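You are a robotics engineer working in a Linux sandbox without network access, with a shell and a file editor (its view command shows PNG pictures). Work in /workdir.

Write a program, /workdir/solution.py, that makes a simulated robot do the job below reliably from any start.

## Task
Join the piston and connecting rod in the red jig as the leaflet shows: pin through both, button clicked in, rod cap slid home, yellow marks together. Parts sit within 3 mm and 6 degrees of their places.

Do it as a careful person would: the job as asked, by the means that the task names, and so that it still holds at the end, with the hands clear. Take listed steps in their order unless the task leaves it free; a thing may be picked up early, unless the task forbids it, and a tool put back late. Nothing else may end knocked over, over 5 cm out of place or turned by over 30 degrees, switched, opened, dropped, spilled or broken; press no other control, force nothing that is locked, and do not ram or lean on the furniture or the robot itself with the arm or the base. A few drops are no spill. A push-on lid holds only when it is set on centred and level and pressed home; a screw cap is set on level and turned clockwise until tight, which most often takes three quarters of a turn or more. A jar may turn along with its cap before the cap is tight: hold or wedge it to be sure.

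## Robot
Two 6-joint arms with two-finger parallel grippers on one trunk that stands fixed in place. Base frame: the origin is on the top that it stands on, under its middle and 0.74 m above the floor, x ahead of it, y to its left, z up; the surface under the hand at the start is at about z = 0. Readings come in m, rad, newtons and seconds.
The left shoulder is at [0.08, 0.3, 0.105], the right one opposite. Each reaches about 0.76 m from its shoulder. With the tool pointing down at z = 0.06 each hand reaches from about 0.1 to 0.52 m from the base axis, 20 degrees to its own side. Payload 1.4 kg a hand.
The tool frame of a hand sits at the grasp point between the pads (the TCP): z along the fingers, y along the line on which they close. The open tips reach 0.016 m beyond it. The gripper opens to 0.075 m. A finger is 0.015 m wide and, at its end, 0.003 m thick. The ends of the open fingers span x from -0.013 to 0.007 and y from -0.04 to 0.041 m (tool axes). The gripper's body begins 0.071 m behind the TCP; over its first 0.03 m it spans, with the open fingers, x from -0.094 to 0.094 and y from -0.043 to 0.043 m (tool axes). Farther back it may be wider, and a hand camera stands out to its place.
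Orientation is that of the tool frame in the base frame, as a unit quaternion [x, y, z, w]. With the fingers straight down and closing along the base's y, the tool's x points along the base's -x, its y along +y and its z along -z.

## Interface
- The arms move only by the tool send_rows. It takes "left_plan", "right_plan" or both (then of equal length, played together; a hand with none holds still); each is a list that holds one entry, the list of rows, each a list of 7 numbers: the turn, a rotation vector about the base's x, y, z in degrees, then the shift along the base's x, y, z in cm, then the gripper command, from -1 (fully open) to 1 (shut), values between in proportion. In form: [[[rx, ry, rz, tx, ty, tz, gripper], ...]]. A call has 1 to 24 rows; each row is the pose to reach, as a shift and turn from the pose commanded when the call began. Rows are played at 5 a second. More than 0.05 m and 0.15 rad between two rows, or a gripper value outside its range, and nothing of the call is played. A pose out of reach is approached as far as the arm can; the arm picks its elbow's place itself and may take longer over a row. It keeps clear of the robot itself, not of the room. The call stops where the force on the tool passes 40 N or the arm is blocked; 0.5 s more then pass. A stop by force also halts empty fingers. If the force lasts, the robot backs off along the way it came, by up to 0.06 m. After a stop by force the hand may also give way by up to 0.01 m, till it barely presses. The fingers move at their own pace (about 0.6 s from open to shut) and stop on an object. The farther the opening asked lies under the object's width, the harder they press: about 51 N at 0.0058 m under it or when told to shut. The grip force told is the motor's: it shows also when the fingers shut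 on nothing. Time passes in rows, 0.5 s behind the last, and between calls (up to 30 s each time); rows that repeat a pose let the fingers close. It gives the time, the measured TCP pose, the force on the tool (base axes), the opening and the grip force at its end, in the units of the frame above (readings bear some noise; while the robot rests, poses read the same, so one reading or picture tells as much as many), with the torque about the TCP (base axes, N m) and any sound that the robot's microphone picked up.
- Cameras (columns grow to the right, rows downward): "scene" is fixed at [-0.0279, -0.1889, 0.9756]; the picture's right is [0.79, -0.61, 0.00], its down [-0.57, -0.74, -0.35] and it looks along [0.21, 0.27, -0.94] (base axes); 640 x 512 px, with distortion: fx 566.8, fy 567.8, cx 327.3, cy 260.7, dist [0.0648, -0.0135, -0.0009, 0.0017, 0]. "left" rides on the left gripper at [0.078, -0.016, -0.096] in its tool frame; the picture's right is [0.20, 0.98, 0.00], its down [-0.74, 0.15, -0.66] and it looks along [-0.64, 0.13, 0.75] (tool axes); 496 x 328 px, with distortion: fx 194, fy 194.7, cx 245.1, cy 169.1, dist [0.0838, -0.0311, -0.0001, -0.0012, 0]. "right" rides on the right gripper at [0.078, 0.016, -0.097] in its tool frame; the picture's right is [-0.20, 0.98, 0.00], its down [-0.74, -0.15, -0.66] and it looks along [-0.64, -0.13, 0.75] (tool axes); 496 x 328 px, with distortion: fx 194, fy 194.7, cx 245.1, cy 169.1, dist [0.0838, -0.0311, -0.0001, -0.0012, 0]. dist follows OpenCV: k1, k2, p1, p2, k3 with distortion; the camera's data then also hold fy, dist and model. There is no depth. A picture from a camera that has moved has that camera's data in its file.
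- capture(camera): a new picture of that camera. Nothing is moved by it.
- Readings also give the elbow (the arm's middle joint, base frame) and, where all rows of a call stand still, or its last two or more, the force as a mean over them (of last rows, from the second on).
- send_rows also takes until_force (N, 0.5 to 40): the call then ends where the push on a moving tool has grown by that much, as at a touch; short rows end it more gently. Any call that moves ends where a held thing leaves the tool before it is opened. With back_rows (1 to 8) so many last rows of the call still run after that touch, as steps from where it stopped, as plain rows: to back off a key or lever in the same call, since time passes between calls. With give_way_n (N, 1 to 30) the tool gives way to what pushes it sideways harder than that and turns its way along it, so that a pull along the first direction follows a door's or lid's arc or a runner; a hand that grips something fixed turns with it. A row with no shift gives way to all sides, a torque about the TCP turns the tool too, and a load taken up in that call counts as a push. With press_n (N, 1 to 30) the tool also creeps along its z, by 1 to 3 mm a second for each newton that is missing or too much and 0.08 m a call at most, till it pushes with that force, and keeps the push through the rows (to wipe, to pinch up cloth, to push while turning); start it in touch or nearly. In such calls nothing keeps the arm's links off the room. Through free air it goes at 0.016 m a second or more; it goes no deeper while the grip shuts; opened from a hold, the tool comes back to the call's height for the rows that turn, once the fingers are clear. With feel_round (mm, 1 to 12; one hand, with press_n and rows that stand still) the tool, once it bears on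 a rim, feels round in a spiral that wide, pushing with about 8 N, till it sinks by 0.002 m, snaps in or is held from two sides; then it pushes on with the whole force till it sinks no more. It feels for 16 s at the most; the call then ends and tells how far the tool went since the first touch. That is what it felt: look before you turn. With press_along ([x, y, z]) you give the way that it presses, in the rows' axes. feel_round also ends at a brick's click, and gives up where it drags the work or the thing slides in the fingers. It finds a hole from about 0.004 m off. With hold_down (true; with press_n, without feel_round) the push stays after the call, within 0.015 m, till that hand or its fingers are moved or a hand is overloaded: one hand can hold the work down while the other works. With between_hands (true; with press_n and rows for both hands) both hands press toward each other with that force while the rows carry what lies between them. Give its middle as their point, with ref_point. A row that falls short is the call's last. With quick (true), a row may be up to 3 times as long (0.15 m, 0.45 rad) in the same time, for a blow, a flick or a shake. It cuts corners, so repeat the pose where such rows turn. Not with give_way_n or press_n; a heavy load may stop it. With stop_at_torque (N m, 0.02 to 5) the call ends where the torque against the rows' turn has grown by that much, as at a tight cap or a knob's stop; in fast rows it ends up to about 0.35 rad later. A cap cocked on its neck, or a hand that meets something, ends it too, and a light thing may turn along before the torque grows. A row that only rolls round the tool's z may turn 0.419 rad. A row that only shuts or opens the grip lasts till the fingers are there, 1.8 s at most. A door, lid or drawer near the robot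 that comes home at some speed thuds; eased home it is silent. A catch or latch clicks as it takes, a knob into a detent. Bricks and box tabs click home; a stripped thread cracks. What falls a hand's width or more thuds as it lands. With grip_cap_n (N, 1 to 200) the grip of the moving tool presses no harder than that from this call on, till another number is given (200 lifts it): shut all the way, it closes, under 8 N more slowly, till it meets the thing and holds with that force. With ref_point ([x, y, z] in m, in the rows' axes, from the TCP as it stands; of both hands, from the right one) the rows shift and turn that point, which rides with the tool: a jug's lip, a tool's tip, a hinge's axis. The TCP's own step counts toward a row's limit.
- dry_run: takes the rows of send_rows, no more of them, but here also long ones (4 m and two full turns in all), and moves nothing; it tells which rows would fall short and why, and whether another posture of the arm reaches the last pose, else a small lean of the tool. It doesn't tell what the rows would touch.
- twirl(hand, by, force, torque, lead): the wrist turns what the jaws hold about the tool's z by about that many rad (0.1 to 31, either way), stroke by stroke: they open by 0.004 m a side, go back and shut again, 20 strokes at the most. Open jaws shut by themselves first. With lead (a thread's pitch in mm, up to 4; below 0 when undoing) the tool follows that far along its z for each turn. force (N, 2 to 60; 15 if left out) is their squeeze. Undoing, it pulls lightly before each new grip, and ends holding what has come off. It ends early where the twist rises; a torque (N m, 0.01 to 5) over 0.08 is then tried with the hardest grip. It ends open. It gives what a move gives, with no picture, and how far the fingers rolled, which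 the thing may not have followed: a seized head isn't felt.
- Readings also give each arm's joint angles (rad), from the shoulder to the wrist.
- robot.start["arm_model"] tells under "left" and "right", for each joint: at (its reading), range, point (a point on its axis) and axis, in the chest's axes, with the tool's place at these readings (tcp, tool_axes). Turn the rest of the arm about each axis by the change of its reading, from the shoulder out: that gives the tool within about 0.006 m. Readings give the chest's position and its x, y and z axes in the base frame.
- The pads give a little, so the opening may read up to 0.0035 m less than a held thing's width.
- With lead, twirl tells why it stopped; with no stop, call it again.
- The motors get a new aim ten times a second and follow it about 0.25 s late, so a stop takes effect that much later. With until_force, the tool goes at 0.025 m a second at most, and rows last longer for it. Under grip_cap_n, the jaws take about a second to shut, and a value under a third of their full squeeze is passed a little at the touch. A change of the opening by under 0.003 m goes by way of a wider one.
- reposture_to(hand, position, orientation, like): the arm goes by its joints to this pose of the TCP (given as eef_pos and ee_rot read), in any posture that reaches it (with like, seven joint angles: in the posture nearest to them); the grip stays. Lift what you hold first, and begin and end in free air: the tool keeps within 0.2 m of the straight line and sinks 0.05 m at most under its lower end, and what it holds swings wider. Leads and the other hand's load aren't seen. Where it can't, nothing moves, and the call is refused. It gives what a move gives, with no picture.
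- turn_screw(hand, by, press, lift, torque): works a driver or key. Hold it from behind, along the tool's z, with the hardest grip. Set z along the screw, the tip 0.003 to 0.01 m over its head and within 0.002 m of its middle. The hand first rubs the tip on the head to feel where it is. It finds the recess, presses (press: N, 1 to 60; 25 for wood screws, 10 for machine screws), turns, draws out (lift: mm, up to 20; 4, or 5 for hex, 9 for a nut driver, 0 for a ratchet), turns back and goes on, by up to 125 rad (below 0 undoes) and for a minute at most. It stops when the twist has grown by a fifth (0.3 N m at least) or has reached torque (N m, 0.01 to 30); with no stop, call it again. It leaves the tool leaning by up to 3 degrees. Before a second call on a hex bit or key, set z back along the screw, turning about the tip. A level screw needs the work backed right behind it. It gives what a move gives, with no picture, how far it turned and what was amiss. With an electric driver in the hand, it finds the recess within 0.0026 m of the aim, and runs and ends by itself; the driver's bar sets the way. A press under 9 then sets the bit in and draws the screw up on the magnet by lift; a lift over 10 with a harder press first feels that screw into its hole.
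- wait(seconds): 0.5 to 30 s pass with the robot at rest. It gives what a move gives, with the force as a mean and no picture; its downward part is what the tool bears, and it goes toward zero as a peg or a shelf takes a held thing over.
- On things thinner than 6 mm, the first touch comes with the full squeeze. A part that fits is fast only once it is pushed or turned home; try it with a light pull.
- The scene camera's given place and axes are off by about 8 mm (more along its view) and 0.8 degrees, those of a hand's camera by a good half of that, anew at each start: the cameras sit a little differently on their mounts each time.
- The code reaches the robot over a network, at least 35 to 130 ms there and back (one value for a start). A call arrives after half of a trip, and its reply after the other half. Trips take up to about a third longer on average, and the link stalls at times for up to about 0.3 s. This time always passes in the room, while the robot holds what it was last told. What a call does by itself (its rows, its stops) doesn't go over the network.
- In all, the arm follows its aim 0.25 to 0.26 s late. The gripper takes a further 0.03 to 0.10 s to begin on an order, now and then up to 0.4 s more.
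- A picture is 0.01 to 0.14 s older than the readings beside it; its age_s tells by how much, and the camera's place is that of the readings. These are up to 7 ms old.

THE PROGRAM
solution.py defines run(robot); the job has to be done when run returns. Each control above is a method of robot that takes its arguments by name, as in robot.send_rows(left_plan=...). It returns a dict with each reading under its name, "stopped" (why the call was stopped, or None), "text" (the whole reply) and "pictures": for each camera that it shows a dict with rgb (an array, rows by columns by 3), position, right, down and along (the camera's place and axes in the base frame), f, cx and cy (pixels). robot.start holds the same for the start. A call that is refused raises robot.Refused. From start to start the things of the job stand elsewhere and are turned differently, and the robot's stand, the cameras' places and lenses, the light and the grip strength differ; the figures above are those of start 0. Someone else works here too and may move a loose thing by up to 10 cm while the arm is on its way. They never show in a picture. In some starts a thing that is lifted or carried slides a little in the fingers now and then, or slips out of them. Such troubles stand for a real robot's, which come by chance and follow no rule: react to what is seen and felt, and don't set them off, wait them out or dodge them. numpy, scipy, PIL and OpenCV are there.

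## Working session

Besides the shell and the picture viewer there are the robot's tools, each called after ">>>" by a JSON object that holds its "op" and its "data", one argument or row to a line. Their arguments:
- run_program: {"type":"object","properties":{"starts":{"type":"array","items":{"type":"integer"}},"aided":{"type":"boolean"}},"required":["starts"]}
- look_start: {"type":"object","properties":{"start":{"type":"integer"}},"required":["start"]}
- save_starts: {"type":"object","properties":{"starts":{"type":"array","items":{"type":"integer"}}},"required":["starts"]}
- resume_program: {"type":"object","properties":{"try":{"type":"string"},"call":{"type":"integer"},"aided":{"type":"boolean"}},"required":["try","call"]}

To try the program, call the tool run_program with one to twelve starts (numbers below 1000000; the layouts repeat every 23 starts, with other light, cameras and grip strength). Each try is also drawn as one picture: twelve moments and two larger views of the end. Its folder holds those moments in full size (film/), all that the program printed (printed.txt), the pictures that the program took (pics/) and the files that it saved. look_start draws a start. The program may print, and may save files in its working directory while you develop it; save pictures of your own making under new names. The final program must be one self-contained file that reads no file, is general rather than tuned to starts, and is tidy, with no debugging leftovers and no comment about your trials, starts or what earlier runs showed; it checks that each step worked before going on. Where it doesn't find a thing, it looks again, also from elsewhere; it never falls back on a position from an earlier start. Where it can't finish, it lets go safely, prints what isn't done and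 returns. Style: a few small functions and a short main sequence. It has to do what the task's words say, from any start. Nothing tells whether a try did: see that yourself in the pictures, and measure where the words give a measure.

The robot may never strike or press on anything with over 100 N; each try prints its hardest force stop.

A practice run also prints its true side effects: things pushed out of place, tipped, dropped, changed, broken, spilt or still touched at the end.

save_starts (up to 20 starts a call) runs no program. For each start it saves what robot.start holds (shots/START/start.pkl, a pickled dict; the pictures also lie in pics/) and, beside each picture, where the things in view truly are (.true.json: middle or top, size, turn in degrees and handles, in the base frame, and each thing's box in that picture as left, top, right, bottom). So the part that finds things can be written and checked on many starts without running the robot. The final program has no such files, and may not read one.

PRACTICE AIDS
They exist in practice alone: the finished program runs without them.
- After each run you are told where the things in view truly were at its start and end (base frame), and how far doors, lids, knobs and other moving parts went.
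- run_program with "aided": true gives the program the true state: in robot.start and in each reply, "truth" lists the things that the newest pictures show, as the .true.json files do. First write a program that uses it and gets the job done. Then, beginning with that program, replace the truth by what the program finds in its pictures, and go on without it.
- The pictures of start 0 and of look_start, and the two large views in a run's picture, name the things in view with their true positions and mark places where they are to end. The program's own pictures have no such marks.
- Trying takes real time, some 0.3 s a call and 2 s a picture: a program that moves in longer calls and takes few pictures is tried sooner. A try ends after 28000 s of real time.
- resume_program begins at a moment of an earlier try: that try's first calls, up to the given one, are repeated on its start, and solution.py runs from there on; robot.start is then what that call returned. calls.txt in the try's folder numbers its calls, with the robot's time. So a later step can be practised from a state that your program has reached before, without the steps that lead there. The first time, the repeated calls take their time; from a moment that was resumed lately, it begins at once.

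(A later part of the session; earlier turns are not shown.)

```bash
cd /workdir/dev; cat p1_geo.py p2_models.py
```

```text
import collections
import contextlib
import functools
import itertools
import re

import cv2
import numpy as np
from scipy.spatial import ConvexHull
from scipy.spatial.transform import Rotation

MM = 0.001
DEG = np.pi / 180
X, Y, Z = np.eye(3)
DICE = np.random.default_rng(0)


# ---------------------------------------------------------------- poses

def unit(v):
    v = np.asarray(v, float)
    return v / (np.linalg.norm(v, axis=-1, keepdims=True) + 1e-12)


def pose(place=(0, 0, 0), turn=(0, 0, 0)):
    """4x4 pose from a place and a rotation vector or matrix."""
    T = np.eye(4)
    turn = np.asarray(turn, float)
    T[:3, :3] = turn if turn.ndim == 2 else cv2.Rodrigues(turn)[0]
    T[:3, 3] = place
    return T


def spin(axis, degrees):
    return pose(turn=unit(axis) * degrees * DEG)


def inv(T):
    return pose(-T[:3, :3].T @ T[:3, 3], T[:3, :3].T)


def carry(T, points):
    return np.asarray(points) @ T[:3, :3].T + T[:3, 3]


def rotvec(R):
    sine = np.array([R[2, 1] - R[1, 2], R[0, 2] - R[2, 0], R[1, 0] - R[0, 1]]) / 2
    size, cosine = np.linalg.norm(sine), (R[0, 0] + R[1, 1] + R[2, 2] - 1) / 2
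    if cosine < -0.99:
        return Rotation.from_matrix(R[:3, :3]).as_rotvec()
    return sine * (np.arctan2(size, cosine) / size if size > 1e-9 else 1)


def gap(A, B):
    """Shift and turn, in the outer axes, that lead from pose A to pose B."""
    return np.r_[B[:3, 3] - A[:3, 3], rotvec(B[:3, :3] @ A[:3, :3].T)]


def moved(T, step):
    """Pose T after a shift and a turn about its own origin, in the outer axes."""
    turn = pose(turn=step[3:])[:3, :3] if len(step) > 3 else np.eye(3)
    return pose(T[:3, 3] + step[:3], turn @ T[:3, :3])


def angle(a, b):
    return np.arccos(np.clip(unit(a) @ unit(b), -1, 1)) / DEG


def turns(axis, angles, place=(0, 0, 0)):
    """Stack of poses that lie at a place and are turned about x, y or z."""
    T = np.zeros(np.shape(angles) + (4, 4)) + pose(place)
    i, j = (axis + 1) % 3, (axis + 2) % 3
    T[..., i, i] = T[..., j, j] = np.cos(angles)
    T[..., j, i] = np.sin(angles)
    T[..., i, j] = -T[..., j, i]
    return T


def spread(shift, turn, axes=np.eye(3)):
    """Covariance of a pose from its doubts along (mm) and about (degrees) some axes."""
    frame = np.kron(np.eye(2), axes[:3, :3])
    sigma = np.r_[np.ones(3) * shift * MM, np.ones(3) * turn * DEG]
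    return frame @ np.diag(sigma ** 2) @ frame.T


def lever(arm):
    """Turns the step of a body at one point into its step at the end of an arm from there."""
    return np.block([[np.eye(3), np.cross(np.eye(3), arm).T], [np.zeros((3, 3)), np.eye(3)]])


def swing(origin, T, shift, turn):
    """Covariance of a pose that rides on something that shifts and turns about an origin."""
    return lever(T[:3, 3] - origin) @ spread(shift, turn) @ lever(T[:3, 3] - origin).T


def raised(T, height):
    return T + np.outer((0, 0, height, 0), (0, 0, 0, 1))


def laid(T, height):
    return pose((*T[:2, 3], height), np.arctan2(T[1, 0], T[0, 0]) * Z)


# ---------------------------------------------------------------- shapes

RED, BLUE, BRASS, DARK, STEEL, METAL, PALE, PLAIN = range(8)


class Shape:
    """Union of convex solids (corners, paint) and painted marks (outline, normals, paint), given in mm.

    The coat is a paint and the share of the faces that shows it at least; the badge is the middle of a yellow mark.
    """

    def __init__(self, solids, marks=(), step=2.0, creases=True, coat=None, badge=None):
        hulls = [ConvexHull(np.asarray(points, float) * MM) for points, _ in solids]
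        planes = [np.unique(hull.equations.round(6), axis=0) for hull in hulls]
        self.planes = np.vstack(planes)
        self.first = np.cumsum([0] + [len(p) for p in planes[:-1]])
        self.points = np.vstack([hull.points for hull in hulls])
        self.middle = (self.points.min(axis=0) + self.points.max(axis=0)) / 2
        self.radius = np.linalg.norm(self.points - self.middle, axis=1).max()
        rows = [self.solid_edges(hull, paint, step * MM) for hull, (_, paint) in zip(hulls, solids)]
        rows += [self.mark_edges(line, normal, paint, step * MM) for line, normal, paint in marks]
        rows = np.vstack(rows)
        self.at, self.along, self.out, self.face_a, self.face_b = np.split(rows[:, :15], 5, axis=1)
        self.sharp, self.painted = (rows[:, 15] > 0) & creases, rows[:, 15] > 1
        self.paint = rows[:, 16].astype(int)
        self.skin, self.skin_normal = self.surface(hulls)
        self.coat, self.badge = coat, badge

    def surface(self, hulls, count=400):
        """Points strewn over the outside, and their normals."""
        corners = np.vstack([hull.points[hull.simplices] for hull in hulls])
        normals = np.vstack([hull.equations[:, :3] for hull in hulls])
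        areas = np.linalg.norm(np.cross(corners[:, 1] - corners[:, 0], corners[:, 2] - corners[:, 0]), axis=1)
        dice = np.random.default_rng(0)
        chosen = dice.choice(len(areas), count, p=areas / areas.sum())
        points = np.einsum("ij,ijk->ik", dice.dirichlet((1, 1, 1), count), corners[chosen])
        outside = self.distance(points + 0.2 * MM * normals[chosen]) > 0
        return points[outside], normals[chosen][outside]

    def distance(self, points):
        """Signed distance from the shape; beside its edges, a little less."""
        if len(points) > 4000:
            return np.concatenate([self.distance(half) for half in np.array_split(points, 2)])
        heights = points @ self.planes[:, :3].T + self.planes[:, 3]
        return np.maximum.reduceat(heights, self.first, axis=1).min(axis=1)

    def solid_edges(self, hull, paint, step):
        rows = []
        for i, j in np.ndindex(hull.neighbors.shape):
            k = hull.neighbors[i, j]
            a, b = hull.equations[[i, k], :3]
            if k > i and a @ b < 0.9999:
                p, q = hull.points[np.delete(hull.simplices[i], j)]
                count = max(1, round(np.linalg.norm(q - p) / step))
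                rest = [*unit(q - p), *unit(a + b), *a, *b, a @ b < 0.85, paint]
                rows += [[*(p + (q - p) * (n + 0.5) / count), *rest] for n in range(count)]
        rows = np.array(rows)
        at, a, b = rows[:, :3], rows[:, 9:12], rows[:, 12:15]
        solid = [self.distance(at + 0.2 * MM * way) < 0 for way in (a + b, a - b, b - a)]
        crease = solid[0] & (solid[1] != solid[2])
        return rows[crease | ~(solid[0] | solid[1] | solid[2])]

    @staticmethod
    def mark_edges(line, normal, paint, step):
        """The paint lies to the left of the line, seen from outside."""
        line = np.asarray(line, float) * MM
        normal = np.broadcast_to(normal, line.shape)
        rows = []
        for p, q, a, b in zip(line, line[1:], normal, normal[1:]):
            count = max(1, round(np.linalg.norm(q - p) / step))
            face = unit(a + b)
            rest = [*unit(q - p), *unit(np.cross(q - p, face)), *face, *face, 2, paint]
            rows += [[*(p + (q - p) * (n + 0.5) / count), *rest] for n in range(count)]
        return np.array(rows)

    def hides(self, eye, points, growth=-0.25 * MM):
        """Which of the points lie behind the shape, seen from the eye."""
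        if len(points) > 4000:
            return np.concatenate([self.hides(eye, half, growth) for half in np.array_split(points, 2)])
        hidden = np.linalg.norm(np.cross(unit(points - eye), self.middle - eye), axis=1) < self.radius + 2 * MM
        normals = self.planes[:, :3].astype(np.float32)
        height = (normals @ eye + self.planes[:, 3] - growth).astype(np.float32)
        slope = (points[hidden] - eye).astype(np.float32) @ normals.T
        slope[slope == 0] = 1e-12
        reach = -height / slope
        enter = np.maximum.reduceat(np.where(slope < 0, reach, 0), self.first, axis=1)
        leave = np.minimum.reduceat(np.where(slope > 0, reach, 1), self.first, axis=1)
        hidden[hidden] = (enter < np.minimum(leave, 1)).any(axis=1)
        return hidden


def distance(bodies, points, most):
    """Signed distance of some points from the nearest of some shapes with their poses, up to a limit."""
    least = np.zeros(points.shape[:-1]) + most
    for shape, T in bodies:
        near = np.linalg.norm(points - carry(T, shape.middle), axis=-1) < shape.radius + least
        least[near] = np.minimum(least[near], shape.distance(carry(inv(T), points[near])))
    return least


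def box(xs, ys, zs):
    return np.array(list(itertools.product(xs, ys, zs)), float)


def arc(radius, start=0, end=360, count=24, middle=(0, 0)):
    turn = np.linspace(start, end, count + 1) * DEG
    return np.c_[np.cos(turn), np.sin(turn)] * radius + middle


def level(outline, z):
    return np.c_[outline, np.full(len(outline), z)]


def prism(outline, *heights):
    return np.vstack([level(outline, z) for z in heights])


def lathe(*profile, count=24, middle=(0, 0)):
    return np.vstack([level(arc(radius, count=count, middle=middle)[1:], z) for radius, z in profile])


def ring(inner, outer, start, end, heights, count, middle=(0, 0)):
    a, b = arc(inner, start, end, count, middle), arc(outer, start, end, count, middle)
    return [prism(np.vstack([a[i:i + 2], b[i:i + 2]]), *heights) for i in range(count)]


def rectangle(xs, ys):
    return np.array([(xs[i], ys[j]) for i, j in ((0, 0), (1, 0), (1, 1), (0, 1), (0, 0))], float)


def mirrored(points, axis=1):
    return [points, points * np.where(np.arange(3) == axis, -1, 1)]


def on_x(points):
    """Lays a body that was built along z along x."""
    return np.asarray(points)[..., [2, 0, 1]]


# ---------------------------------------------------------------- the things, in mm

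def painted(paint, *solids):
    return [(solid, paint) for solid in solids]


ROD_MARK, CAP_MARK = (132.25, -31.3, 10), (7.25, -31.3, 10)


def yellow_mark(middle):
    return level(rectangle((-5.2, 5.2), (-5.2, 5.2)), 0) + middle, Z, BRASS


def jig_shape():
    """x runs from the block's face at the cradle to the far end of the rails."""
    plate = np.vstack([prism(arc(6, a, a + 90, 3, middle), 0, 5.9) for a, middle in
                       ((0, (222.6, 51.7)), (90, (-79.8, 51.7)), (180, (-79.8, -51.7)), (270, (222.6, -51.7)))])
    return Shape(painted(PLAIN, plate)
                 + painted(STEEL, *mirrored(box((88.4, 208), (40.3, 45.7), (40.3, 46.9))))
                 + painted(RED, box((0, 208), (-45.5, 45.5), (5.9, 40.3)), box((-65.4, -4.3), (-31.6, 31.6), (5.9, 12)),
                           box((-65.7, -58.3), (-19.8, 19.8), (12, 37.6)),
                           *mirrored(box((-40.6, -10.9), (17.3, 25.8), (12, 26.1)))), step=3)


def cradle_shape():
    return Shape(painted(PLAIN, box((-48.5, 48.5), (-41.5, 41.5), (0, 6)))
                 + painted(BLUE, box((-30.5, 30), (-35, 35), (6, 12)), box((-30.5, -22.5), (-21, 21), (12, 40)),
                           *mirrored(box((-8, 21), (22, 32), (12, 20)))), step=4)


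def sockets_shape():
    return Shape([(box((-60, 60), (-24, 24), (0, 6)), PLAIN), (box((-43, 43), (-16.5, 16.5), (6, 20.2)), BLUE)],
                 [(level(arc(10, count=12, middle=(x, 0)), 20.2), Z, PLAIN) for x in (-25, 25)], step=4)


def leaflet_shape():
    """x runs along its foot, y away from the reader."""
    return Shape(painted(PALE, np.vstack([box((-210, 210), (0, 3), [0]), box((-210, 210), (135, 138), [265])])), step=12)


def piston_shape():
    """The origin is in the middle of the bore; x points out of the skirt, z out of the open end of the bore."""
    def band(x, start, end, count):
        line = arc(38.4, start, end, count)
        return on_x(level(line, x)), on_x(level(line / 38.4, 0))

    solids = painted(STEEL, on_x(lathe((38.4, -28.7), (38.4, -16.9), count=36)),
                     *(on_x(wall) for a in (0, 180) for wall in ring(34.9, 38.4, a - 41, a + 41, (-16.9, 20.9), 5)),
                     *mirrored(box((-16.9, 14.9), (-15.8, 15.8), (10.45, 28)), 2),
                     *mirrored(box((-16.9, 14.4), (-29, 29), (21.5, 25.4)), 2))
    solids += painted(BRASS, lathe((11.5, -28), (11.5, -37), count=12))
    marks = [(level(arc(10.25), 28), Z, PLAIN), (*band(-27.5, 360, 0, 36), DARK), (*band(-18.5, 0, 360, 36), DARK)]
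    for a in (0, 180):
        sides = band(-9.8, a - 30.4, a + 30.4, 6), band(16.9, a + 30.4, a - 30.4, 6), band(-9.8, a - 30.4, a, 0)
        marks.append((*(np.vstack(rows) for rows in zip(*sides)), DARK))
    return Shape(solids, marks, coat=(METAL, 0.6))


def rod_shape():
    """The origin is in the eye; x points to the studs, z out of the marked side."""
    return Shape(painted(PLAIN, lathe((14.15, -10), (14.15, 10)),
                         prism([(12, -7.45), (12, 7.45), (99.2, 11.4), (99.2, -11.4)], -7, 7),
                         prism([(99.2, -11.4), (99.2, 11.4), (116.1, 25.1), (116.1, -25.1)], -7, 7),
                         *ring(21, 26.2, 90, 270, (-10, 10), 8, (139.1, 0)),
                         *mirrored(box((117.9, 139.1), (20.8, 37.6), (-10, 10))),
                         *mirrored(on_x(lathe((3.5, 139.1), (3.5, 171), count=12, middle=(30.8, 0))))),
                 [(level(arc(9.9), 10), Z, PLAIN), yellow_mark(ROD_MARK)], coat=(METAL, 0.6), badge=ROD_MARK)


def cap_shape():
    """The origin is in the split face; x points to the arch, z out of the marked side."""
    holes = [(on_x(level(arc(4.4, count=12, middle=(y, 0)), x)), way * X, PLAIN)
             for y in (-31, 31) for x, way in ((0, -1), (20.5, 1))]
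    cap = Shape(painted(PLAIN, *ring(21.05, 27, -90, 90, (-9.9, 9.9), 10), *ring(27, 30.8, -54, 54, (-7, 7), 6),
                        *mirrored(box((0, 20.5), (21.1, 38), (-9.9, 9.9)))),
                holes + [yellow_mark(CAP_MARK)], step=1.5, coat=(METAL, 0.6), badge=CAP_MARK)
    unlined = np.linalg.norm(cap.skin[:, :2], axis=1) > 21.5 * MM
    cap.skin, cap.skin_normal = cap.skin[unlined], cap.skin_normal[unlined]
    return cap


def pin_shape():
    return Shape(painted(STEEL, lathe((8.15, -24), (9.4, -22.75), (9.4, 22.75), (8.15, 24))),
                 [(level(arc(5.1, count=60)[::way], 24 * way), way * Z, DARK) for way in (1, -1)], step=1.5, coat=(STEEL, 0.5))


def button_shape():
    """The stem points down."""
    return Shape(painted(BRASS, lathe((11.5, -2.5), (11.5, 6.5), (6, 7.3)), lathe((8.25, -7.5), (9.5, -6.25), (9.5, -2.5))),
                 step=1.2, coat=(BRASS, 0.7))


# In the tool frame: the middle of the pads, and a finger's sections as z, least x, most x and thickness.
PAD = np.array([1.5, 0, 11]) * MM
FINGER = np.array([(16, -3.6, 6.5, 2.6), (9.7, -10, 7.1, 3.8), (-11, -24.8, 8.3, 6.2), (-45, -42, 11.3, 17)])


def finger_section(z):
    return [np.interp(-z, -FINGER[:, 0], FINGER[:, k]) for k in (1, 2, 3)]


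@functools.cache
def fingers_shape(width, with_roots):
    sections = [box((low, high), (width / 2, width / 2 + thick), [z]) for z, low, high, thick in FINGER]
    solids = [solid for pair in zip(sections, sections[1:]) for solid in mirrored(np.vstack(pair))]
    root = np.vstack([sections[2], box((-70, 14), (width / 2, width / 2 + 30), (-50, -70))])
    return Shape(painted(DARK, *solids, *mirrored(root) * with_roots), creases=False)


def fixtures_shape():
    """The mast with its head and the plates under the arms, in the base frame."""
    return Shape(painted(PLAIN, lathe((52, 0), (52, 50), (44, 100), count=12, middle=(-8, 0)),
                         np.vstack([lathe((48, 90), count=8, middle=(-8, 0)), lathe((60, 190), count=8, middle=(-50, 0)),
                                    lathe((46, 640), count=8, middle=(-250, 0))]),
                         box((-330, -170), (-70, 70), (600, 760)), *mirrored(box((22, 98), (198, 402), (0, 8)))), step=200)


def backdrop_shape():
    """The wall and the cartons along it, from the jig's row."""
    return Shape(painted(PLAIN, box((-1500, 1500), (405, 600), (0, 900)),
                         box((-1500, -325), (320, 410), (0, 90)), box((455, 1500), (310, 410), (0, 60))), step=2000)


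def resting(shape, attitudes, yaws=(0,)):
    """Poses on the bench for some attitudes, each with some turns about the vertical."""
    return np.array([pose((0, 0, -carry(T, shape.points)[:, 2].min())) @ spin(Z, yaw) @ T for T in attitudes for yaw in yaws])


def around(step):
    return range(0, 360, step)


class Guise:
    """A blob of paint to spot a shape by (place and size, mm), and the ways of resting on the bench that show it.

    A way lists attitudes, turns about the vertical and a factor for how well a picture may be expected to suit it.
    """

    def __init__(self, shape, paint, heart, size, *ways):
        self.shape, self.paint, self.heart, self.size = shape, paint, np.array(heart) * MM, size * MM
        self.ways = [Way(resting(shape, attitudes, yaws), allowance) for attitudes, yaws, allowance in ways]

    def spot(self, T):
        """Where the blob appears for a resting pose."""
        return np.r_[carry(T, self.heart)[:2], 0.88 * carry(T, self.shape.points)[:, 2].max()]


class Kind:
    """A shape, the score of a sure fit, how far a fit may be trusted (mm), and its guises."""

    def __init__(self, shape, sure, blur, *guises):
        self.shape, self.sure, self.blur, self.guises = shape, sure, blur, [Guise(shape, *guise) for guise in guises]


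Way = collections.namedtuple("Way", "rests allowance")
FLAT = np.eye(4)
KINDS = {
    "jig": Kind(jig_shape(), 0.4, 0.3, (RED, (95, 0, 40), 90, ([FLAT], range(-170, -9, 4), 1))),
    "cradle": Kind(cradle_shape(), 0.25, 1.5),
    "sockets": Kind(sockets_shape(), 0.25, 1.0),
    "leaflet": Kind(leaflet_shape(), 0.4, 3.0),
    "piston": Kind(piston_shape(), 0.37, 0.3,
                   (METAL, (-5, 0, 8), 60, ([spin(X, -25), FLAT, spin(X, 25), spin(Y, 11)], around(20), 1),
                    ([spin(X, roll) for roll in (-105, -65, 65, 105, 140, 180, 220)], around(24), 1),
                    ([spin(Y, 90)], around(30), 1), ([spin(Y, -90)], around(20), 1))),
    "rod": Kind(rod_shape(), 0.43, 0.3, (BRASS, ROD_MARK, 10, ([FLAT], around(5), 1))),
    "pin": Kind(pin_shape(), 0.45, 0.3, (METAL, (0, 0, 0), 19, ([FLAT], [0], 1), ([spin(Y, 90)], range(0, 180, 15), 1))),
    "button": Kind(button_shape(), 0.45, 0.3,
                   (BRASS, (0, 0, 2), 20, ([FLAT], [0], 1), ([spin(Y, 180)], [0], 1.36),
                    ([spin(Y, 90)], around(30), 1.2), ([spin(Y, 62)], around(30), 1.05))),
    "cap": Kind(cap_shape(), 0.45, 0.3, (BRASS, CAP_MARK, 10, ([FLAT], around(10), 1)),
                (METAL, (14, 0, 0), 42, *(([spin(axis, turn)], range(first, first + 180, 15), 0.88) for first in (0, 180)
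                                          for axis, turn in ((X, 180), (X, 90), (X, -90), (Y, 90), (Y, -90))))),
}
PARTS = ("piston", "rod", "pin", "button", "cap")
FIXTURES, BACKDROP = fixtures_shape(), backdrop_shape()
```

```bash
cd /workdir/dev; cat p8_find.py p9_plan.py
```

```text
# ---------------------------------------------------------------- finding things

# Where the furniture stands from the jig, and the doubt about it (mm, degrees).
FURNITURE = {"cradle": ((-215, 25, 0), (25, 8, 0.3), 1.5), "sockets": ((360, -8, 0), (25, 8, 0.3), 1.5),
             "leaflet": ((70, 225, 0), (110, 30, 0.3), 7)}


def first_views(cell):
    """Pictures in which to seek the jig: with the folded arms turned this way and that, then from the hands."""
    for turn in (0, 0.9):
        for arm in cell.arms:
            arm.rest = np.r_[turn, FOLDED[1:]]
            arm.sweep([arm.rest])
        yield cell.look()
    for arm in cell.arms:
        arm.rest = FOLDED
    for arm, y in itertools.product(cell.arms, (0.1, 0, 0.2)):
        yield cell.look_at(np.array([0.24, y * arm.side, 0]), 0.28, [arm])


def find_jig(cell):
    shape = KINDS["jig"].shape
    for view in filter(None, first_views(cell)):
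        for rough in search(view, "jig", 0.28 * X, 0.36, 3)[:2]:
            doubt = spread((8, 8, 1), (0.1, 0.1, 2)) + swing(view.T[:3, 3], rough.T, 8, 2.5 if view.arm else 0.7)
            starts = [laid(rough.T, 0) @ pose((x, 0, 0)) for x in np.linspace(-0.05, 0.05, 15)]
            fit = max((Fit(view, shape, T, doubt, T, (7, 5, 3, 2, 1.5)) for T in starts), key=merit_of)
            if min(fit.shown, fit.score) > 0.5 and cell.adopt(view, "jig", laid(fit.T, 0), spread((25, 25, 0.2), (0.05, 0.05, 2))):
                return view
    raise Setback("the red jig is nowhere to be seen")


def survey(cell):
    """Folds the arms, finds the furniture and lets each hand's camera learn its errors on the jig."""
    view = find_jig(cell)
    for name, (place, shift, yaw) in FURNITURE.items():
        T = cell.where("jig") @ pose(np.array(place) * MM)
        cell.belief.put(name, T, spread(shift, (0.1, 0.1, yaw), T))
        cell.known.append(name)
        cell.track(view, name)
    cell.choose_rests()
    for arm in cell.arms:
        for along in (0.07, 0.07 - 0.1 * arm.side, 0.07 + 0.05 * arm.side):
            cell.look_at(carry(cell.where("jig"), (along, 0, 0.03)), 0.25, [arm])


def gaps(cell, name, T):
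    """How far the points of a part at pose T are from the things that are known."""
    return distance(cell.bodies([name]), carry(T, KINDS[name].shape.at[::5]), 0.01)


def stands_free(cell, name, T):
    return np.mean(gaps(cell, name, T) < -2 * MM) < 0.12


def sightings(cell, name, tried):
    """Where the recent pictures may show a part, other than at the places tried; the likeliest first."""
    kind, fits = KINDS[name], []
    for view in cell.views[::-1]:
        if name not in view.finds:
            view.screens = cell.bodies() + view.fingers
            view.finds[name] = search(view, name, carry(cell.where("jig"), (0.07, 0, 0)), 0.6, 4)
        fits += [fit for fit in view.finds[name] if fit.merit > kind.sure - 0.15 and stands_free(cell, name, fit.T)
                 and all(np.linalg.norm(fit.T[:3, 3] - place) > 0.03 for place in tried)]
        if any(fit.merit > kind.sure + 0.15 for fit in fits):
            break
    places = np.array([fit.T[:3, 3] for fit in fits])

    def support(fit):
        return fit.merit + 0.02 * min(np.sum(np.linalg.norm(places - fit.T[:3, 3], axis=1) < 0.02), 8)
    return sorted(fits, key=support, reverse=True)


def confirm(cell, name, T):
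    """Looks closely for a part on the bench about at T, from as many sides as it takes to tell how it rests."""
    kind, views, rivals = KINDS[name], [], []

    def doubt(T, shift):
        propped = gaps(cell, name, T).min() < 2 * MM
        return resting_doubt(name, T, shift, 4) + propped * spread((0, 0, 2), (4, 4, 0))

    def merit(rival, view):
        fit = locate(view, kind.shape, rival.T, doubt(rival.T, 2) + swing(view.T[:3, 3], rival.T, 1.5, 0.4), 2)
        return fit.merit * rival.way.allowance * marked(view, kind.shape, fit.T)

    for slant in (0, 40, 30, 20):
        view = cell.close_up(name, T, slant)
        if not view:
            break
        views.append(view)
        fits = search(view, name, carry(T, kind.shape.middle), 0.05 + kind.shape.radius, 2, T)
        rivals = rivals[:3] + [fit for fit in fits if stands_free(cell, name, fit.T)][:5]
        if not rivals:
            break
        merits = np.array([[merit(rival, view) for view in views] for rival in rivals])
        order = np.argsort(-merits.mean(axis=1))
        rivals, merits = [rivals[k] for k in order], merits[order]
        T = rivals[0].T
        if merits[0].max() < kind.sure - 0.15 + 0.05 * len(views):
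            break
        lead = min([(merits[0] - row).sum() for row, rival in zip(merits, rivals) if rival.way is not rivals[0].way], default=1)
        if np.sum(merits[0] > kind.sure) > 1 and (lead > 0.12 or len(views) > 3):
            if cell.adopt(view, name, T, doubt(T, 4)):
                return True
    return False


def find(cell, name):
    """Finds a part in the recent pictures, or else in new ones of where these show the least of the bench."""
    grid = carry(cell.where("jig"), box(np.arange(-0.45, 0.6, 0.03), np.arange(-0.3, 0.37, 0.03), [0.012]))
    reach = np.hypot(grid[:, 0] - 0.06, np.abs(grid[:, 1]) - 0.3)
    grid = grid[(reach > 0.08) & (reach < 0.54) & (cell.clearance(np.c_[grid, 0 * reach]) > 5 * MM)]
    near = np.exp(-np.sum((grid[:, None] - grid) ** 2, axis=2) / 0.09 ** 2)
    open_to_doubt, tried = np.ones(len(grid)), []
    for looked in range(16):
        while (fits := sightings(cell, name, tried)) and (fits[0].merit > KINDS[name].sure or len(tried) <= looked // 2):
            tried.append(fits[0].T[:3, 3])
            if confirm(cell, name, fits[0].T):
                return
        tried = tried if looked != 8 else []
        shown = [view.shows(grid) * ramp(np.array([view.scale(p) for p in grid]), 350, 900) for view in cell.views]
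        spot = np.argmax(near @ (open_to_doubt * np.prod(1 - 0.8 * np.array(shown), axis=0)))
        open_to_doubt *= 1 - 0.8 * near[spot]
        cell.look_at(grid[spot], 0.24)
    raise Setback(f"the {name} is nowhere to be seen")


def overlook(cell):
    """Looks with the scene camera while both arms are out of the way."""
    for arm in cell.arms:
        cell.use(arm)
    cell.look()


def relocate(cell, name):
    """Finds a part anew that is not quite where it was believed to be."""
    T = cell.where(name)
    cell.forget(name)
    cell.views = []
    if carry(T, KINDS[name].shape.points)[:, 2].min() > 8 * MM:
        for slant in (10, 35):
            view = cell.close_up(name, T, slant)
            fit = view and locate(view, KINDS[name].shape, T, spread(7, 10), 20)
            if fit and fit.score > KINDS[name].sure + 0.05 and cell.adopt(view, name, fit.T, spread(3, 4)):
                if cell.inspect(name, 25):
                    return
                cell.forget(name)
    if not confirm(cell, name, moved(T, -Z * carry(T, KINDS[name].shape.points)[:, 2].min())):
        overlook(cell)
        find(cell, name)


def verify(cell, name):
    """Makes sure by a fresh look where a part is."""
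    if name not in cell.belief.mean:
        find(cell, name)
    elif not (name in cell.known and (cell.inspect(name) or cell.inspect(name, 30))):
        relocate(cell, name)


# ---------------------------------------------------------------- taking hold

HOVER = 0.05
WEIGHTS = {"piston": 3.0, "rod": 4.0, "pin": 0.7, "button": 0.4, "cap": 1.0}


def grasps(site, closing, width, leans, cost=0.0):
    """Tool poses in a part's frame, with width and cost, that close on a site (mm); leans count from -z, or else x."""
    for way, lean in itertools.product((closing, -closing), leans):
        ahead = carry(spin(closing, lean), X if closing[2] else -Z)
        axes = np.array([np.cross(way, ahead), way, ahead]).T
        yield pose(np.array(site) * MM - axes @ PAD, axes), width * MM, cost


def aligned(choices, axis, share, value):
    """Shifts grasps of a flat part along an axis until a share of the fingers' breadth on it lies under a value (mm)."""
    z = np.linspace(-20, 16, 37)
    outline = np.vstack([np.c_[x, 0 * z, z] for x in finger_section(z)[:2]]) * MM
    for grip, width, cost in choices:
        points = carry(grip, outline)
        along = points[points[:, 2] < 9 * MM] @ axis
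        yield moved(grip, axis * (value * MM - along.min() - share * np.ptp(along))), width, cost


def unhindered(name, *choices):
    """Those grasps in which nothing wider comes between the fingers, even if they are a little off."""
    for grip, width, cost in itertools.chain(*choices):
        x, y, z = carry(inv(grip), KINDS[name].shape.at).T / MM
        low, high, _ = finger_section(z)
        if np.abs(y[(z < 18) & (x > low - 2) & (x < high + 2)]).max() * MM < width / 2 + 1.5 * MM:
            yield grip, width, cost


UPRIGHT = range(-40, 41, 10)
GRASPS = {
    "piston": [*unhindered("piston", grasps((-6.9, 0, 17), X, 43.6, UPRIGHT), grasps((-6.9, 0, -17), X, 43.6, range(140, 221, 10)),
                           *(grasps((-3.9, 30 * s, 0), X, 49.6, range(-40 * s, -141 * s, -10 * s), 1) for s in (1, -1)),
                           *(grasps((0, 26 * s, 0), Z, 50.8, range(-35 * s, -146 * s, -10 * s), 1) for s in (1, -1)))],
    "rod": [*aligned(grasps((85, 0, -1), Y, 22, UPRIGHT), X, 1, 96.5)],
    "pin": [*grasps((0, 0, 15), Y, 18.8, around(10)), *grasps((0, 0, 3), Y, 18.8, around(10), 0.3)],
    "button": [*grasps((0, 0, 4), Y, 23, around(10)), *grasps((0, 0, 0), Y, 23, range(100, 261, 10), 0.3)],
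    "cap": [*(row for s in (1, -1) for row in aligned(grasps((10.25, 0, 1.5), X, 20.5, UPRIGHT), s * Y, 0, 25.5)
              if abs(carry(row[0], PAD)[1]) < 36 * MM), *aligned(grasps((25, 0, 0), X, 11.8, UPRIGHT, 4), Y, 0.5, 0)],
}
SLIDING_GRASPS = {"rod": GRASPS["rod"], "cap": [row for row in GRASPS["cap"] if row[1] < 15 * MM]}

# How a part may be set down between two grasps: the attitude in which it comes to rest, and others that tip into it.
PARKINGS = {"piston": [[FLAT], [spin(X, 90)], [spin(X, -90)]], "pin": [[FLAT], [spin(Y, 90)]],
            "button": [[FLAT, spin(Y, 20)], [spin(Y, 90), spin(Y, 105)]]}


def twins(name, T):
    """The poses that a part's symmetry makes the same as T, as far as they can matter to a grasp."""
    if name not in ("pin", "button"):
        return T[None]
    ends = [T, T @ spin(X, 180)] if name == "pin" else [T]
    if abs(T[2, 2]) > 0.95:
        return np.array([max(ends, key=lambda end: end[2, 2]) @ spin(Z, yaw) for yaw in around(20)])
    return np.array([end @ pose(turn=np.arctan2(-end[2, 1], -end[2, 0]) * Z) for end in ends])


def tightness(margin):
    return np.where(margin > -2 * MM, (np.maximum(6 * MM - margin, 0) / (3 * MM)) ** 2, np.inf)


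def strain(arm, tools):
    """What it costs an arm to come down to each of a stack of tool poses, if nothing but the bench is in the way."""
    costs = np.full(tools.shape[:-2], np.inf)
    fit = (tools[..., 2, 2] < -0.55) & (np.abs(tools[..., 2, 1]) < 0.3)
    fit[fit] = slack(arm.readings(tools[fit])) > 0.1
    tools, balls = tools[fit], hand_balls(arm.side, 0.04)
    postures = arm.readings(tools)
    free = np.minimum(slack(postures), slack(arm.readings(raised(tools, HOVER))))
    lowest = (tools[:, 2, :3] @ balls[:, :3].T - balls[:, 3]).min(axis=1, initial=1) + tools[:, 2, 3]
    lean = np.arccos(-tools[:, 2, 2].clip(-1, 1)) / (35 * DEG)
    stretch = np.maximum(np.linalg.norm(tools[:, :2, 3] - (0.06, 0.3 * arm.side), axis=1) - 0.38, 0) / 0.08
    again = sum(1.5 * np.exp(-np.sum((postures - q) ** 2, axis=1) / 0.3 ** 2) for q in arm.tried)
    costs[fit] = np.where((free > 0.1) & (lowest > 0), 0.5 * (lean ** 2 + lean ** 4 + stretch ** 2) + again
                          + tightness(lowest + 3 * MM) + (np.maximum(0.3 - free, 0) / 0.15) ** 2, np.inf)
    return costs


def crowding(cell, arm, name, tools, widths):
    """What the things around add to the cost of some tool poses, and how wide the fingers had best be open there."""
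    costs, openings = np.zeros(len(tools)), np.zeros(len(tools))
    for width in np.unique(widths):
        rows = widths == width
        postures = arm.readings(np.array([raised(tools[rows], height) for height in (0, 0.015, HOVER)]))
        spare = np.array([max(18 * MM, 0.47 * width), 12 * MM, 7 * MM])
        each = np.array([tightness(cell.room(arm, postures, width + more, [name], -1).min(axis=0)) for more in spare])
        each += np.array([[0], [0.3], [1.2]])
        costs[rows], openings[rows] = each.min(axis=0), width + spare[each.argmin(axis=0)]
    return costs, openings


class Holds:
    """The cost of each grasp by each arm for each of a stack of poses of a part."""

    def __init__(self, cell, name, poses, choices=None):
        self.cell, self.name, self.poses, self.checked = cell, name, poses, set()
        self.grips, self.widths, extra = map(np.array, zip(*(choices or GRASPS[name])))
        self.costs = np.hstack([strain(arm, poses[:, None] @ self.grips) + extra for arm in cell.arms])
        self.openings = np.zeros_like(self.costs)

    def check(self, rows):
        """Adds the cost of crowding to some rows; tells whether they all had it already."""
        rows = set(rows) - self.checked
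        for row, (k, arm) in itertools.product(rows, enumerate(self.cell.arms)):
            usable = np.flatnonzero(np.isfinite(self.costs[row].reshape(2, -1)[k]))
            more, openings = crowding(self.cell, arm, self.name, self.poses[row] @ self.grips[usable], self.widths[usable])
            self.costs[row, usable + k * len(self.grips)] += more
            self.openings[row, usable + k * len(self.grips)] = openings
        self.checked |= rows
        return not rows

    def hold(self, row, column):
        k, grip = divmod(column, len(self.grips))
        return Hold(self.cell.arms[k], self.poses[row], self.grips[grip], self.widths[grip], self.openings[row, column])


Hold = collections.namedtuple("Hold", "arm pose grip width opening")


def parkings(cell, name):
    """Poses on free spots of the bench, a number for the rest that each leads to, and whether it is that rest."""
    shape, poses, states, final = KINDS[name].shape, [], [], []
    spots = carry(cell.where("jig"), box(np.arange(-0.3, 0.5, 0.085), (-0.16, -0.11, 0.11, 0.16), [0])) * (1, 1, 0)
    spots = spots[np.linalg.norm(spots, axis=1) > 0.14]
    for k, attitudes in enumerate(PARKINGS.get(name, [[FLAT]])):
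        upright = len(twins(name, attitudes[0])) > 2
        for (n, spot), attitude, yaw in itertools.product(enumerate(spots), attitudes, around(30)):
            T = resting(shape, [attitude], [yaw])[0]
            poses.append(moved(T, spot - carry(T, shape.middle) * (1, 1, 0)))
            states.append(((k * 100 + n) * 360 + yaw * (not upright)))
            final.append(attitude is attitudes[0])
    poses = np.array(poses)
    free = cell.clearance(place_balls(poses, part_balls(name)), [name]).min(axis=1) > 0.015
    return poses[free], np.unique(np.array(states)[free], return_inverse=True)[1], np.array(final)[free]


def route(holds, states, final):
    """The cheapest chain of grasps from the last state but one to the last, as (row, column, row) and its cost."""
    placing = holds.costs * np.where(states == states.max(), 2, 1)[:, None] + 0.5 * ~final[:, None]
    picking = np.where(final[:, None], holds.costs, np.inf)
    to_go = np.r_[np.full(states.max(), np.inf), 0]
    for _ in range(5):
        onward = placing + to_go[states][:, None]
        totals = picking + onward.min(axis=0) + 2.5
        np.minimum.at(to_go, states, totals.min(axis=1))
    state, chain = states.max() - 1, []
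    while np.isfinite(to_go[state]) and state != states.max() and len(chain) < 5:
        row, column = np.unravel_index(np.where((states == state)[:, None], totals, np.inf).argmin(), totals.shape)
        chain.append((row, column, onward[:, column].argmin()))
        state = states[chain[-1][2]]
    return chain, to_go[-2]


def plan(cell, name, goal):
    """The next grasp on a part's way to a goal, the hold with which it ends, and whether that is at the goal."""
    starts, goals = twins(name, cell.where(name)), twins(name, goal)
    for direct in (True, False):
        poses, states, final = (np.zeros((0, 4, 4)), np.zeros(0, int), np.zeros(0, bool)) if direct else parkings(cell, name)
        states = np.r_[states, np.repeat(states.max(initial=-1) + np.array([1, 2]), (len(starts), len(goals)))]
        final = np.r_[final, np.ones(len(starts) + len(goals), bool)]
        holds = Holds(cell, name, np.vstack([poses, starts, goals]))
        chain, cost = route(holds, states, final)
        while not holds.check(row for link in chain for row in link[::2]):
            chain, cost = route(holds, states, final)
        if chain and (cost < 6 or not direct):
            start, column, end = chain[0]
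            return holds.hold(start, column), holds.hold(end, column), len(chain) == 1
    raise Setback(f"no way to grasp the {name}")
```

```bash
cd /workdir/dev; cat p3_vision.py p5_belief.py
```

```text
# ---------------------------------------------------------------- pictures

def ramp(value, low, high):
    return np.clip((value - low) / (high - low), 0, 1)


def sample(image, pixels):
    """Bilinear reading of an image at an (n, m, 2) array of pixels."""
    return cv2.remap(image, pixels.astype(np.float32), None, cv2.INTER_LINEAR, borderMode=cv2.BORDER_REPLICATE)


class View:
    """An undistorted picture, the pose of its camera and what is known to stand in its way."""

    def __init__(self, picture):
        self.focal = np.array([picture["f"], picture.get("fy", picture["f"])])
        self.centre = np.array([picture["cx"], picture["cy"]])
        self.size = np.array(picture["rgb"].shape[1::-1])
        K = np.array([[self.focal[0], 0, self.centre[0]], [0, self.focal[1], self.centre[1]], [0, 0, 1]])
        dist = np.asarray(picture.get("dist", np.zeros(5)), float)
        source = cv2.initUndistortRectifyMap(K, dist, None, K, tuple(self.size), cv2.CV_32FC2)[0]
        self.rgb = cv2.remap(picture["rgb"].astype(np.float32), source, None, cv2.INTER_CUBIC).clip(0, 255)
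        self.open = ((source > 1) & (source < self.size - 2)).all(axis=2).astype(np.uint8)
        axes = np.array([picture["right"], picture["down"], picture["along"]]).T
        self.T = pose(picture["position"], Rotation.from_matrix(axes).as_matrix())
        self.screens = []

    def project(self, points):
        local = carry(inv(self.T), points)
        return local[..., :2] / np.maximum(local[..., 2:], 0.005) * self.focal + self.centre

    def rays(self, pixels):
        flat = (np.asarray(pixels) - self.centre) / self.focal
        return unit(np.concatenate([flat, np.ones_like(flat[..., :1])], axis=-1) @ self.T[:3, :3].T)

    def ground(self, pixels, height):
        rays = self.rays(pixels)
        return self.T[:3, 3] + rays * (height - self.T[2, 3]) / np.minimum(rays[..., 2:], -0.01)

    def surface(self, pixels, height):
        """Where the rays of some pixels pass at a height over the bench, or over a plate or the jig's top."""
        points = self.ground(pixels, height)
        for shelf in (6 * MM, 40.3 * MM):
            above = self.ground(pixels, height + shelf)
            borne = distance(self.screens, above - (height + MM) * Z, MM) < 0
            points[borne] = above[borne]
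        return points

    def scale(self, point):
        """Pixels to the metre at a point."""
        return self.focal[0] / max((point - self.T[:3, 3]) @ self.T[:3, 2], 0.02)

    def cover(self, balls):
        for ball in balls[(balls[:, :3] - self.T[:3, 3]) @ self.T[:3, 2] > 0.05]:
            middle = self.project(ball[:3]).clip(-9999, 9999).astype(int)
            cv2.circle(self.open, middle.tolist(), int((ball[3] + 0.012) * self.scale(ball[:3])), 0, -1)

    def shows(self, points, itself=None):
        """Which points are in the picture and behind nothing that is known."""
        pixels = self.project(points).round()
        seen = ((pixels >= 0) & (pixels < self.size)).all(axis=1) & ((points - self.T[:3, 3]) @ self.T[:3, 2] > 0.02)
        seen[seen] = self.open[pixels[seen, 1].astype(int), pixels[seen, 0].astype(int)] > 0
        for shape, T in self.screens:
            if shape is not itself and seen.any():
                back = inv(T)
                seen[seen] = ~shape.hides(carry(back, self.T[:3, 3]), carry(back, points[seen]), 0.8 * MM)
        return seen

    def bench_colours(self):
        """Samples of the bare bench in front of the arms."""
        grid = box(np.linspace(0.05, 0.45, 30), np.linspace(-0.5, 0.5, 75), [0])
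        grid = np.vstack([grid[self.shows(grid)], grid[:1]])
        colours = sample(self.rgb, self.project(grid)[None])[0] + 1
        tint = np.log(colours[:, :2] / colours[:, 1:])
        return colours[(np.abs(tint - (0.12, 0.25)) < 0.22).all(axis=1) & (colours[:, 1] > 0.6 * np.median(colours[:, 1]))]

    def balance(self, bench):
        """Scales the colours by those of the bench and maps how much each pixel is like each paint."""
        self.colour = (self.rgb / bench).astype(np.float32)
        r, g, b = cv2.split(np.log(cv2.GaussianBlur(self.colour, (0, 0), 0.6) + 0.06))
        light, warm, yellow = (r + g + b) / 3, r - g, g - b
        red = ramp(warm, 0.3, 0.8) * ramp(yellow, 0.25, 0.05)
        blue = ramp(yellow, -0.4, -0.65) * ramp(warm, -0.15, -0.35)
        brass = ramp(yellow, 0.15, 0.5) * ramp(warm, 0.45, 0.3)
        dark = ramp(light, -0.3, -0.8) * (1 - np.maximum(np.maximum(red, blue), brass))
        steel = ramp(yellow, -0.05, -0.2) * (1 - np.maximum(red, blue))
        pale = ramp(light, -0.15, 0.15) * ramp(yellow, -0.03, -0.13)
        self.paints = np.stack([red, blue, brass, dark, steel, np.maximum(steel, dark), pale, np.zeros_like(red)])
        return self


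class Outline:
    """The edge points of a shape at pose T that a view shows."""

    def __init__(self, view, shape, T, most=400):
        eye = carry(inv(T), view.T[:3, 3])
        sight = unit(eye - shape.at)
        a, b = (np.einsum("ij,ij->i", sight, face) for face in (shape.face_a, shape.face_b))
        rim = (a > 0) != (b > 0)
        chosen = np.flatnonzero((rim | shape.sharp & (np.minimum(a, b) > 0.12))
                                & (np.abs(np.einsum("ij,ij->i", sight, shape.along)) < 0.93))
        chosen = chosen[np.linspace(0, len(chosen) - 1, min(len(chosen), int(1.5 * most))).astype(int)]
        chosen = chosen[~shape.hides(eye, shape.at[chosen])]
        self.whole = len(chosen)
        self.index = chosen = chosen[view.shows(carry(T, shape.at[chosen]), shape)]
        self.local, self.paint = shape.at[chosen], shape.paint[chosen]
        facing = np.where((a > b)[:, None], shape.face_a, shape.face_b)[chosen]
        mirrors_bench = (self.paint == STEEL) & (facing @ T[2, :3] < 0.3)
        self.clear = np.where(mirrors_bench & rim[chosen], 0.35, 1)
        self.bounds = (rim | shape.painted)[chosen] & (self.paint != PLAIN) & ~mirrors_bench
        self.pixels = view.project(carry(T, self.local))
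        along, out = (view.project(carry(T, self.local + 0.2 * MM * way[chosen])) - self.pixels
                      for way in (shape.along, shape.out))
        normal = unit(along) @ np.array([[0, 1], [-1, 0]])
        self.normal = normal * np.where(np.einsum("ij,ij->i", normal, out) < 0, -1, 1)[:, None]

    def share(self):
        return len(self.index) / max(self.whole, 1)

    def rate(self, view, pixels, span):
        """How well the outline suits the picture at each of a stack of placings, looking a span to either side."""
        inner, outer = pixels - span * self.normal, pixels + span * self.normal
        a, b = sample(view.colour, inner), sample(view.colour, outer)
        contrast = np.linalg.norm(a - b, axis=2) / ((a + b).mean(axis=2) / 2 + 0.25)
        merit = 0.5 * contrast ** 2 / (contrast ** 2 + 0.2 ** 2)
        for paint in np.unique(self.paint[self.bounds]):
            rows = self.bounds & (self.paint == paint)
            merit[:, rows] += 0.5 * (sample(view.paints[paint], inner[:, rows]) - sample(view.paints[paint], outer[:, rows]))
        return (merit * sample(view.open, pixels)).sum(axis=1) / (0.7 * len(self.index) + 0.3 * self.whole)

    def match(self, view, reach):
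        """Seeks the picture's edge along each normal; gives its offset in pixels and its strength."""
        offsets = np.arange(-reach - 2, reach + 2.1, 0.5)
        spots = self.pixels[:, None] + offsets[:, None] * self.normal[:, None]
        aside = 0.8 * (self.normal @ np.array([[0, 1], [-1, 0]]))[:, None]
        colours = sum(sample(view.colour, spots + k * aside) for k in (-1, 0, 1)) / 3
        slope = np.linalg.norm(colours[:, 4:-2] - colours[:, 2:-4], axis=2)
        before, here, after = slope[:, :-2], slope[:, 1:-1], slope[:, 2:]
        contrast = here / (colours[:, 4:-4].mean(axis=2) + 0.25)
        strength = contrast ** 2 / (contrast ** 2 + 0.07 ** 2) * ((here >= before) & (here > after))
        for paint in np.unique(self.paint[self.bounds]):
            rows = self.bounds & (self.paint == paint)
            like = sample(view.paints[paint], spots[rows])
            strength[rows] *= 0.5 + 0.5 * np.clip(2 * (like[:, 1:-7] - like[:, 7:-1]), -0.7, 1)
        best = np.argmax(strength * np.exp(-(offsets[4:-4] / reach) ** 2), axis=1)
        before, here, after, strength = (v[np.arange(len(best)), best] for v in (before, here, after, strength))
        finer = 0.25 * (after - before) / np.maximum(2 * here - before - after, 1e-6)
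        return offsets[4:-4][best] + finer.clip(-0.25, 0.25), strength

    def slopes(self, view, T):
        """How far each point moves along its normal for each of the six steps of moved(T, step)."""
        points = carry(T, self.local)
        local = carry(inv(view.T), points)
        pull = self.normal * view.focal / local[:, 2:]
        pull = np.c_[pull, -(pull * local[:, :2]).sum(axis=1) / local[:, 2]] @ view.T[:3, :3].T
        return np.c_[pull, np.cross(points - T[:3, 3], pull)]


def filled(view, shape, T):
    """How fully the faces of a shape at pose T show its coat, from 0 to 1."""
    if not shape.coat:
        return 1.0
    (paint, share), eye = shape.coat, carry(inv(T), view.T[:3, 3])
    sight = unit(eye - shape.skin)
    facing = np.einsum("ij,ij->i", sight, shape.skin_normal)
    mirrors_bench = (paint in (STEEL, METAL)) & ((2 * facing[:, None] * shape.skin_normal - sight) @ T[2, :3] < 0.3)
    points = shape.skin[(facing > 0.25) & ~mirrors_bench]
    points = carry(T, points[~shape.hides(eye, points)])
    points = points[view.shows(points, shape)]
    return min(sample(view.paints[paint], view.project(points)[None]).mean() / share, 1) if len(points) > 5 else 1.0


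def marked(view, shape, T):
    """1 unless the side that is seen of a shape at pose T lacks the yellow mark, or has one that it should not."""
    sight = unit(carry(inv(T), view.T[:3, 3]) - shape.middle)
    if not shape.badge or abs(sight[2]) < 0.25:
        return 1.0
    points = carry(T, (box((-2, 2), (-2, 2), [0]) + shape.badge) * MM * np.sign((1, sight[2], sight[2])))
    yellow = sample(view.paints[BRASS], view.project(points)[None]).mean() > 0.2
    return 0.7 if view.shows(points, shape).all() and yellow != (sight[2] > 0) else 1.0


class Fit:
    """The pose of a shape, fitted to a view's edges from a start; doubt is the covariance of the guess."""

    def __init__(self, view, shape, guess, doubt, start, reaches=(4, 3, 2, 1.5)):
        self.T, firm = start, np.linalg.inv(doubt + 1e-10 * np.eye(6))
        self.score = self.shown = self.merit = self.surprise = 0.0
        for reach in reaches:
            line = Outline(view, shape, self.T)
            if len(line.index) < 12:
                return
            (offset, strength), slopes = line.match(view, reach), line.slopes(view, self.T)
            miss = offset
            for scale in np.array([0.6, 0.4, 0.25, 0.25]) * reach:
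                weights = strength / (1 + (miss / scale) ** 2) ** 2
                self.weight = slopes.T @ (slopes * weights[:, None])
                step = np.linalg.solve(self.weight + firm, slopes.T @ (weights * offset) + firm @ gap(self.T, guess))
                miss = offset - slopes @ step
            self.T = moved(self.T, step)
        self.score = np.average(strength * np.exp(-(miss / 0.8) ** 2), weights=line.clear) * filled(view, shape, self.T)
        self.shown = len(line.index) / line.whole
        step = gap(guess, self.T)
        self.pull, self.surprise = (self.weight + firm) @ step, step @ firm @ step
        self.merit = self.score * (0.5 + 0.5 * self.shown) - 0.002 * self.surprise


def merit_of(fit):
    return fit.merit


def locate(view, shape, guess, doubt, tries=3):
    """The best fit near a guess; the wider the doubt, the more starts are tried."""
    line, starts = Outline(view, shape, guess, 120), [guess]
    if len(line.index) > 11:
        slopes = line.slopes(view, guess)
        wide = np.sqrt(np.einsum("ij,jk,ik", slopes, doubt, slopes) / len(slopes))
        if wide > 1.2:
            span = np.clip(wide / 4, 1.5, 6)
            steps = DICE.multivariate_normal(np.zeros(6), 1.5 * doubt, int(min(5000, 60 * wide ** 2)), check_valid="ignore")
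            points = carry(guess, line.local)
            points = points + steps[:, None, :3] + np.cross(steps[:, None, 3:], points - guess[:3, 3])
            best = np.argsort(-line.rate(view, view.project(points), span))[:tries]
            starts += [moved(guess, step) for step in steps[best]]
    reaches = (4, 3, 2, 1.5) if len(starts) == 1 else (2 * span + 2, span + 2, 3, 2, 1.5)
    return max((Fit(view, shape, guess, doubt, start, reaches) for start in starts), key=merit_of)


def blobs(view, guise, near, radius, count):
    """Pixels within a radius of a place where a blob of the guise's paint and size stands out on the bench."""
    grid = np.stack(np.meshgrid(*(np.arange(0, n, 2) for n in view.size)), axis=-1)
    points = view.surface(grid, guise.spot(guise.ways[0].rests[0])[2])
    far = np.linalg.norm(points - view.T[:3, 3], axis=2)
    inside = (np.linalg.norm(points[..., :2] - near[:2], axis=2) < radius) & (far < 0.003 * view.focal[0] + 0.3)
    if not inside.any():
        return []
    bare = np.ones(inside.shape, np.float32)
    bare[inside] = view.shows(view.ground(grid[inside], 0), guise.shape)
    bare = cv2.resize(cv2.erode(bare, np.ones((3, 3))), tuple(view.size))
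    size = max(1.2, 0.3 * guise.size * view.focal[0] / np.median(far[inside]))
    paint = view.paints[guise.paint] * view.open * (0.35 + 0.65 * bare)
    strength = cv2.GaussianBlur(paint, (0, 0), size) - 0.7 * cv2.GaussianBlur(paint, (0, 0), 2.5 * size)
    peaks = (strength == cv2.dilate(strength, np.ones((5, 5)))) & (strength > 0.03)
    strength = cv2.dilate(strength * peaks, np.ones((2, 2)))[::2, ::2][inside]
    order = np.argsort(-strength)[:np.count_nonzero(strength)]
    return list(grid[inside][order[view.shows(points[inside][order], guise.shape)][:count]])


def resting_doubt(name, T, shift=6, yaw=8):
    doubt = spread((shift, shift, 0.3), (1, 1, yaw) if name in PARTS else (0.1, 0.1, yaw))
    return doubt + (name == "piston") * spread(0.5, (18, 4, 4), T)


def seeds(view, guise, pixel, rests):
    """Resting poses that put a guise's blob on a pixel, the best first."""
    rated = []
    for rest in rests:
        spot = guise.spot(rest)
        T = moved(rest, view.surface([pixel], spot[2])[0] - spot)
        line = Outline(view, guise.shape, T, 100)
        if len(line.index) > max(11, 0.35 * line.whole):
            shifts = box(*[np.linspace(-1, 1, 9) * (0.35 * guise.size + 2 * MM)] * 2, [0])
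            merits = line.rate(view, view.project(carry(T, line.local) + shifts[:, None]), guise_span(view, guise, T))
            rated.append((merits.max(), moved(T, shifts[merits.argmax()])))
    return [T for _, T in sorted(rated, key=lambda row: -row[0])]


def guise_span(view, guise, T):
    return np.clip(0.07 * guise.size * view.scale(T[:3, 3]), 1.5, 6)


def best_rest(view, name, guise, way, pixel, thorough):
    """The best fit of a thing that rests in a given way with its blob at a pixel, if there is any."""
    fits = []
    for T in seeds(view, guise, pixel, way.rests)[:5 if thorough or len(guise.ways) == 1 else 3]:
        doubt, span = resting_doubt(name, T) + swing(view.T[:3, 3], T, 1.5, 0.4), guise_span(view, guise, T)
        fits.append(Fit(view, guise.shape, T, doubt, T, (2 * span + 2, span + 2, 3, 2, 1.5)))
        fits += [locate(view, guise.shape, T, doubt, 2)] if thorough else []
    for fit in sorted(fits, key=merit_of)[-1:]:
        fit.way, fit.merit = way, fit.merit * way.allowance * marked(view, guise.shape, fit.T)
        yield fit


def search(view, name, near, radius, count, guess=None):
    """Fits of a thing that rests near a place, for some blobs and each way to rest; more thorough round a guess."""
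    fits = []
    for guise in KINDS[name].guises:
        pixels = blobs(view, guise, near, radius, count) + ([] if guess is None else [view.project(guise.spot(guess))])
        for pixel, way in itertools.product(pixels, guise.ways):
            fits += best_rest(view, name, guise, way, pixel, guess is not None)
    return sorted(fits, key=merit_of, reverse=True)


# ---------------------------------------------------------------- belief

def nudged(value, step):
    return moved(value, step) if value.ndim == 2 else value + step


class Belief:
    """Kalman filter over named poses and vectors. A function of the means gives any pose that depends on them."""

    def __init__(self):
        self.mean, self.slots, self.cov = {}, {}, np.zeros((0, 0))

    def put(self, name, value, doubt, slopes=0):
        """Sets a value; slopes tell how it depends on what was believed before."""
        known = len(self.cov)
        slot = self.slots.setdefault(name, np.arange(known, known + len(doubt)))
        change = np.eye(max(known, slot[-1] + 1), known)
        change[slot] = slopes
        self.mean[name], self.cov = value, change @ self.cov @ change.T
        self.cov[np.ix_(slot, slot)] += doubt

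    def linearise(self, function):
        T, slopes = function(self.mean), np.zeros((6, len(self.cov)))
        for name, value in self.mean.items():
            def change(step):
                return gap(T, function({**self.mean, name: nudged(value, step * 1e-5)})) / 1e-5

            slot = self.slots[name]
            if np.abs(change(np.sqrt(np.arange(2, len(slot) + 2)))).max() > 1e-7:
                slopes[:, slot] = np.array([change(step) for step in np.eye(len(slot))]).T
        return T, slopes

    def derive(self, name, function, doubt):
        T, slopes = self.linearise(function)
        self.put(name, T, doubt, slopes)

    def loosen(self, name, doubt):
        self.cov[np.ix_(self.slots[name], self.slots[name])] += doubt

    def update(self, slopes, weight, pull, blur):
        """Takes in a measurement in information form, made no sharper than the covariance blur."""
        soften = np.linalg.inv(np.eye(6) + weight @ blur)
        weight, pull, cross = soften @ weight, soften @ pull, self.cov @ slopes.T
        gain = cross @ np.linalg.inv(np.eye(6) + weight @ slopes @ cross)
        step, self.cov = gain @ pull, self.cov - gain @ weight @ cross.T
        self.cov = (self.cov + self.cov.T) / 2
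        self.mean = {name: nudged(value, step[self.slots[name]]) for name, value in self.mean.items()}
```

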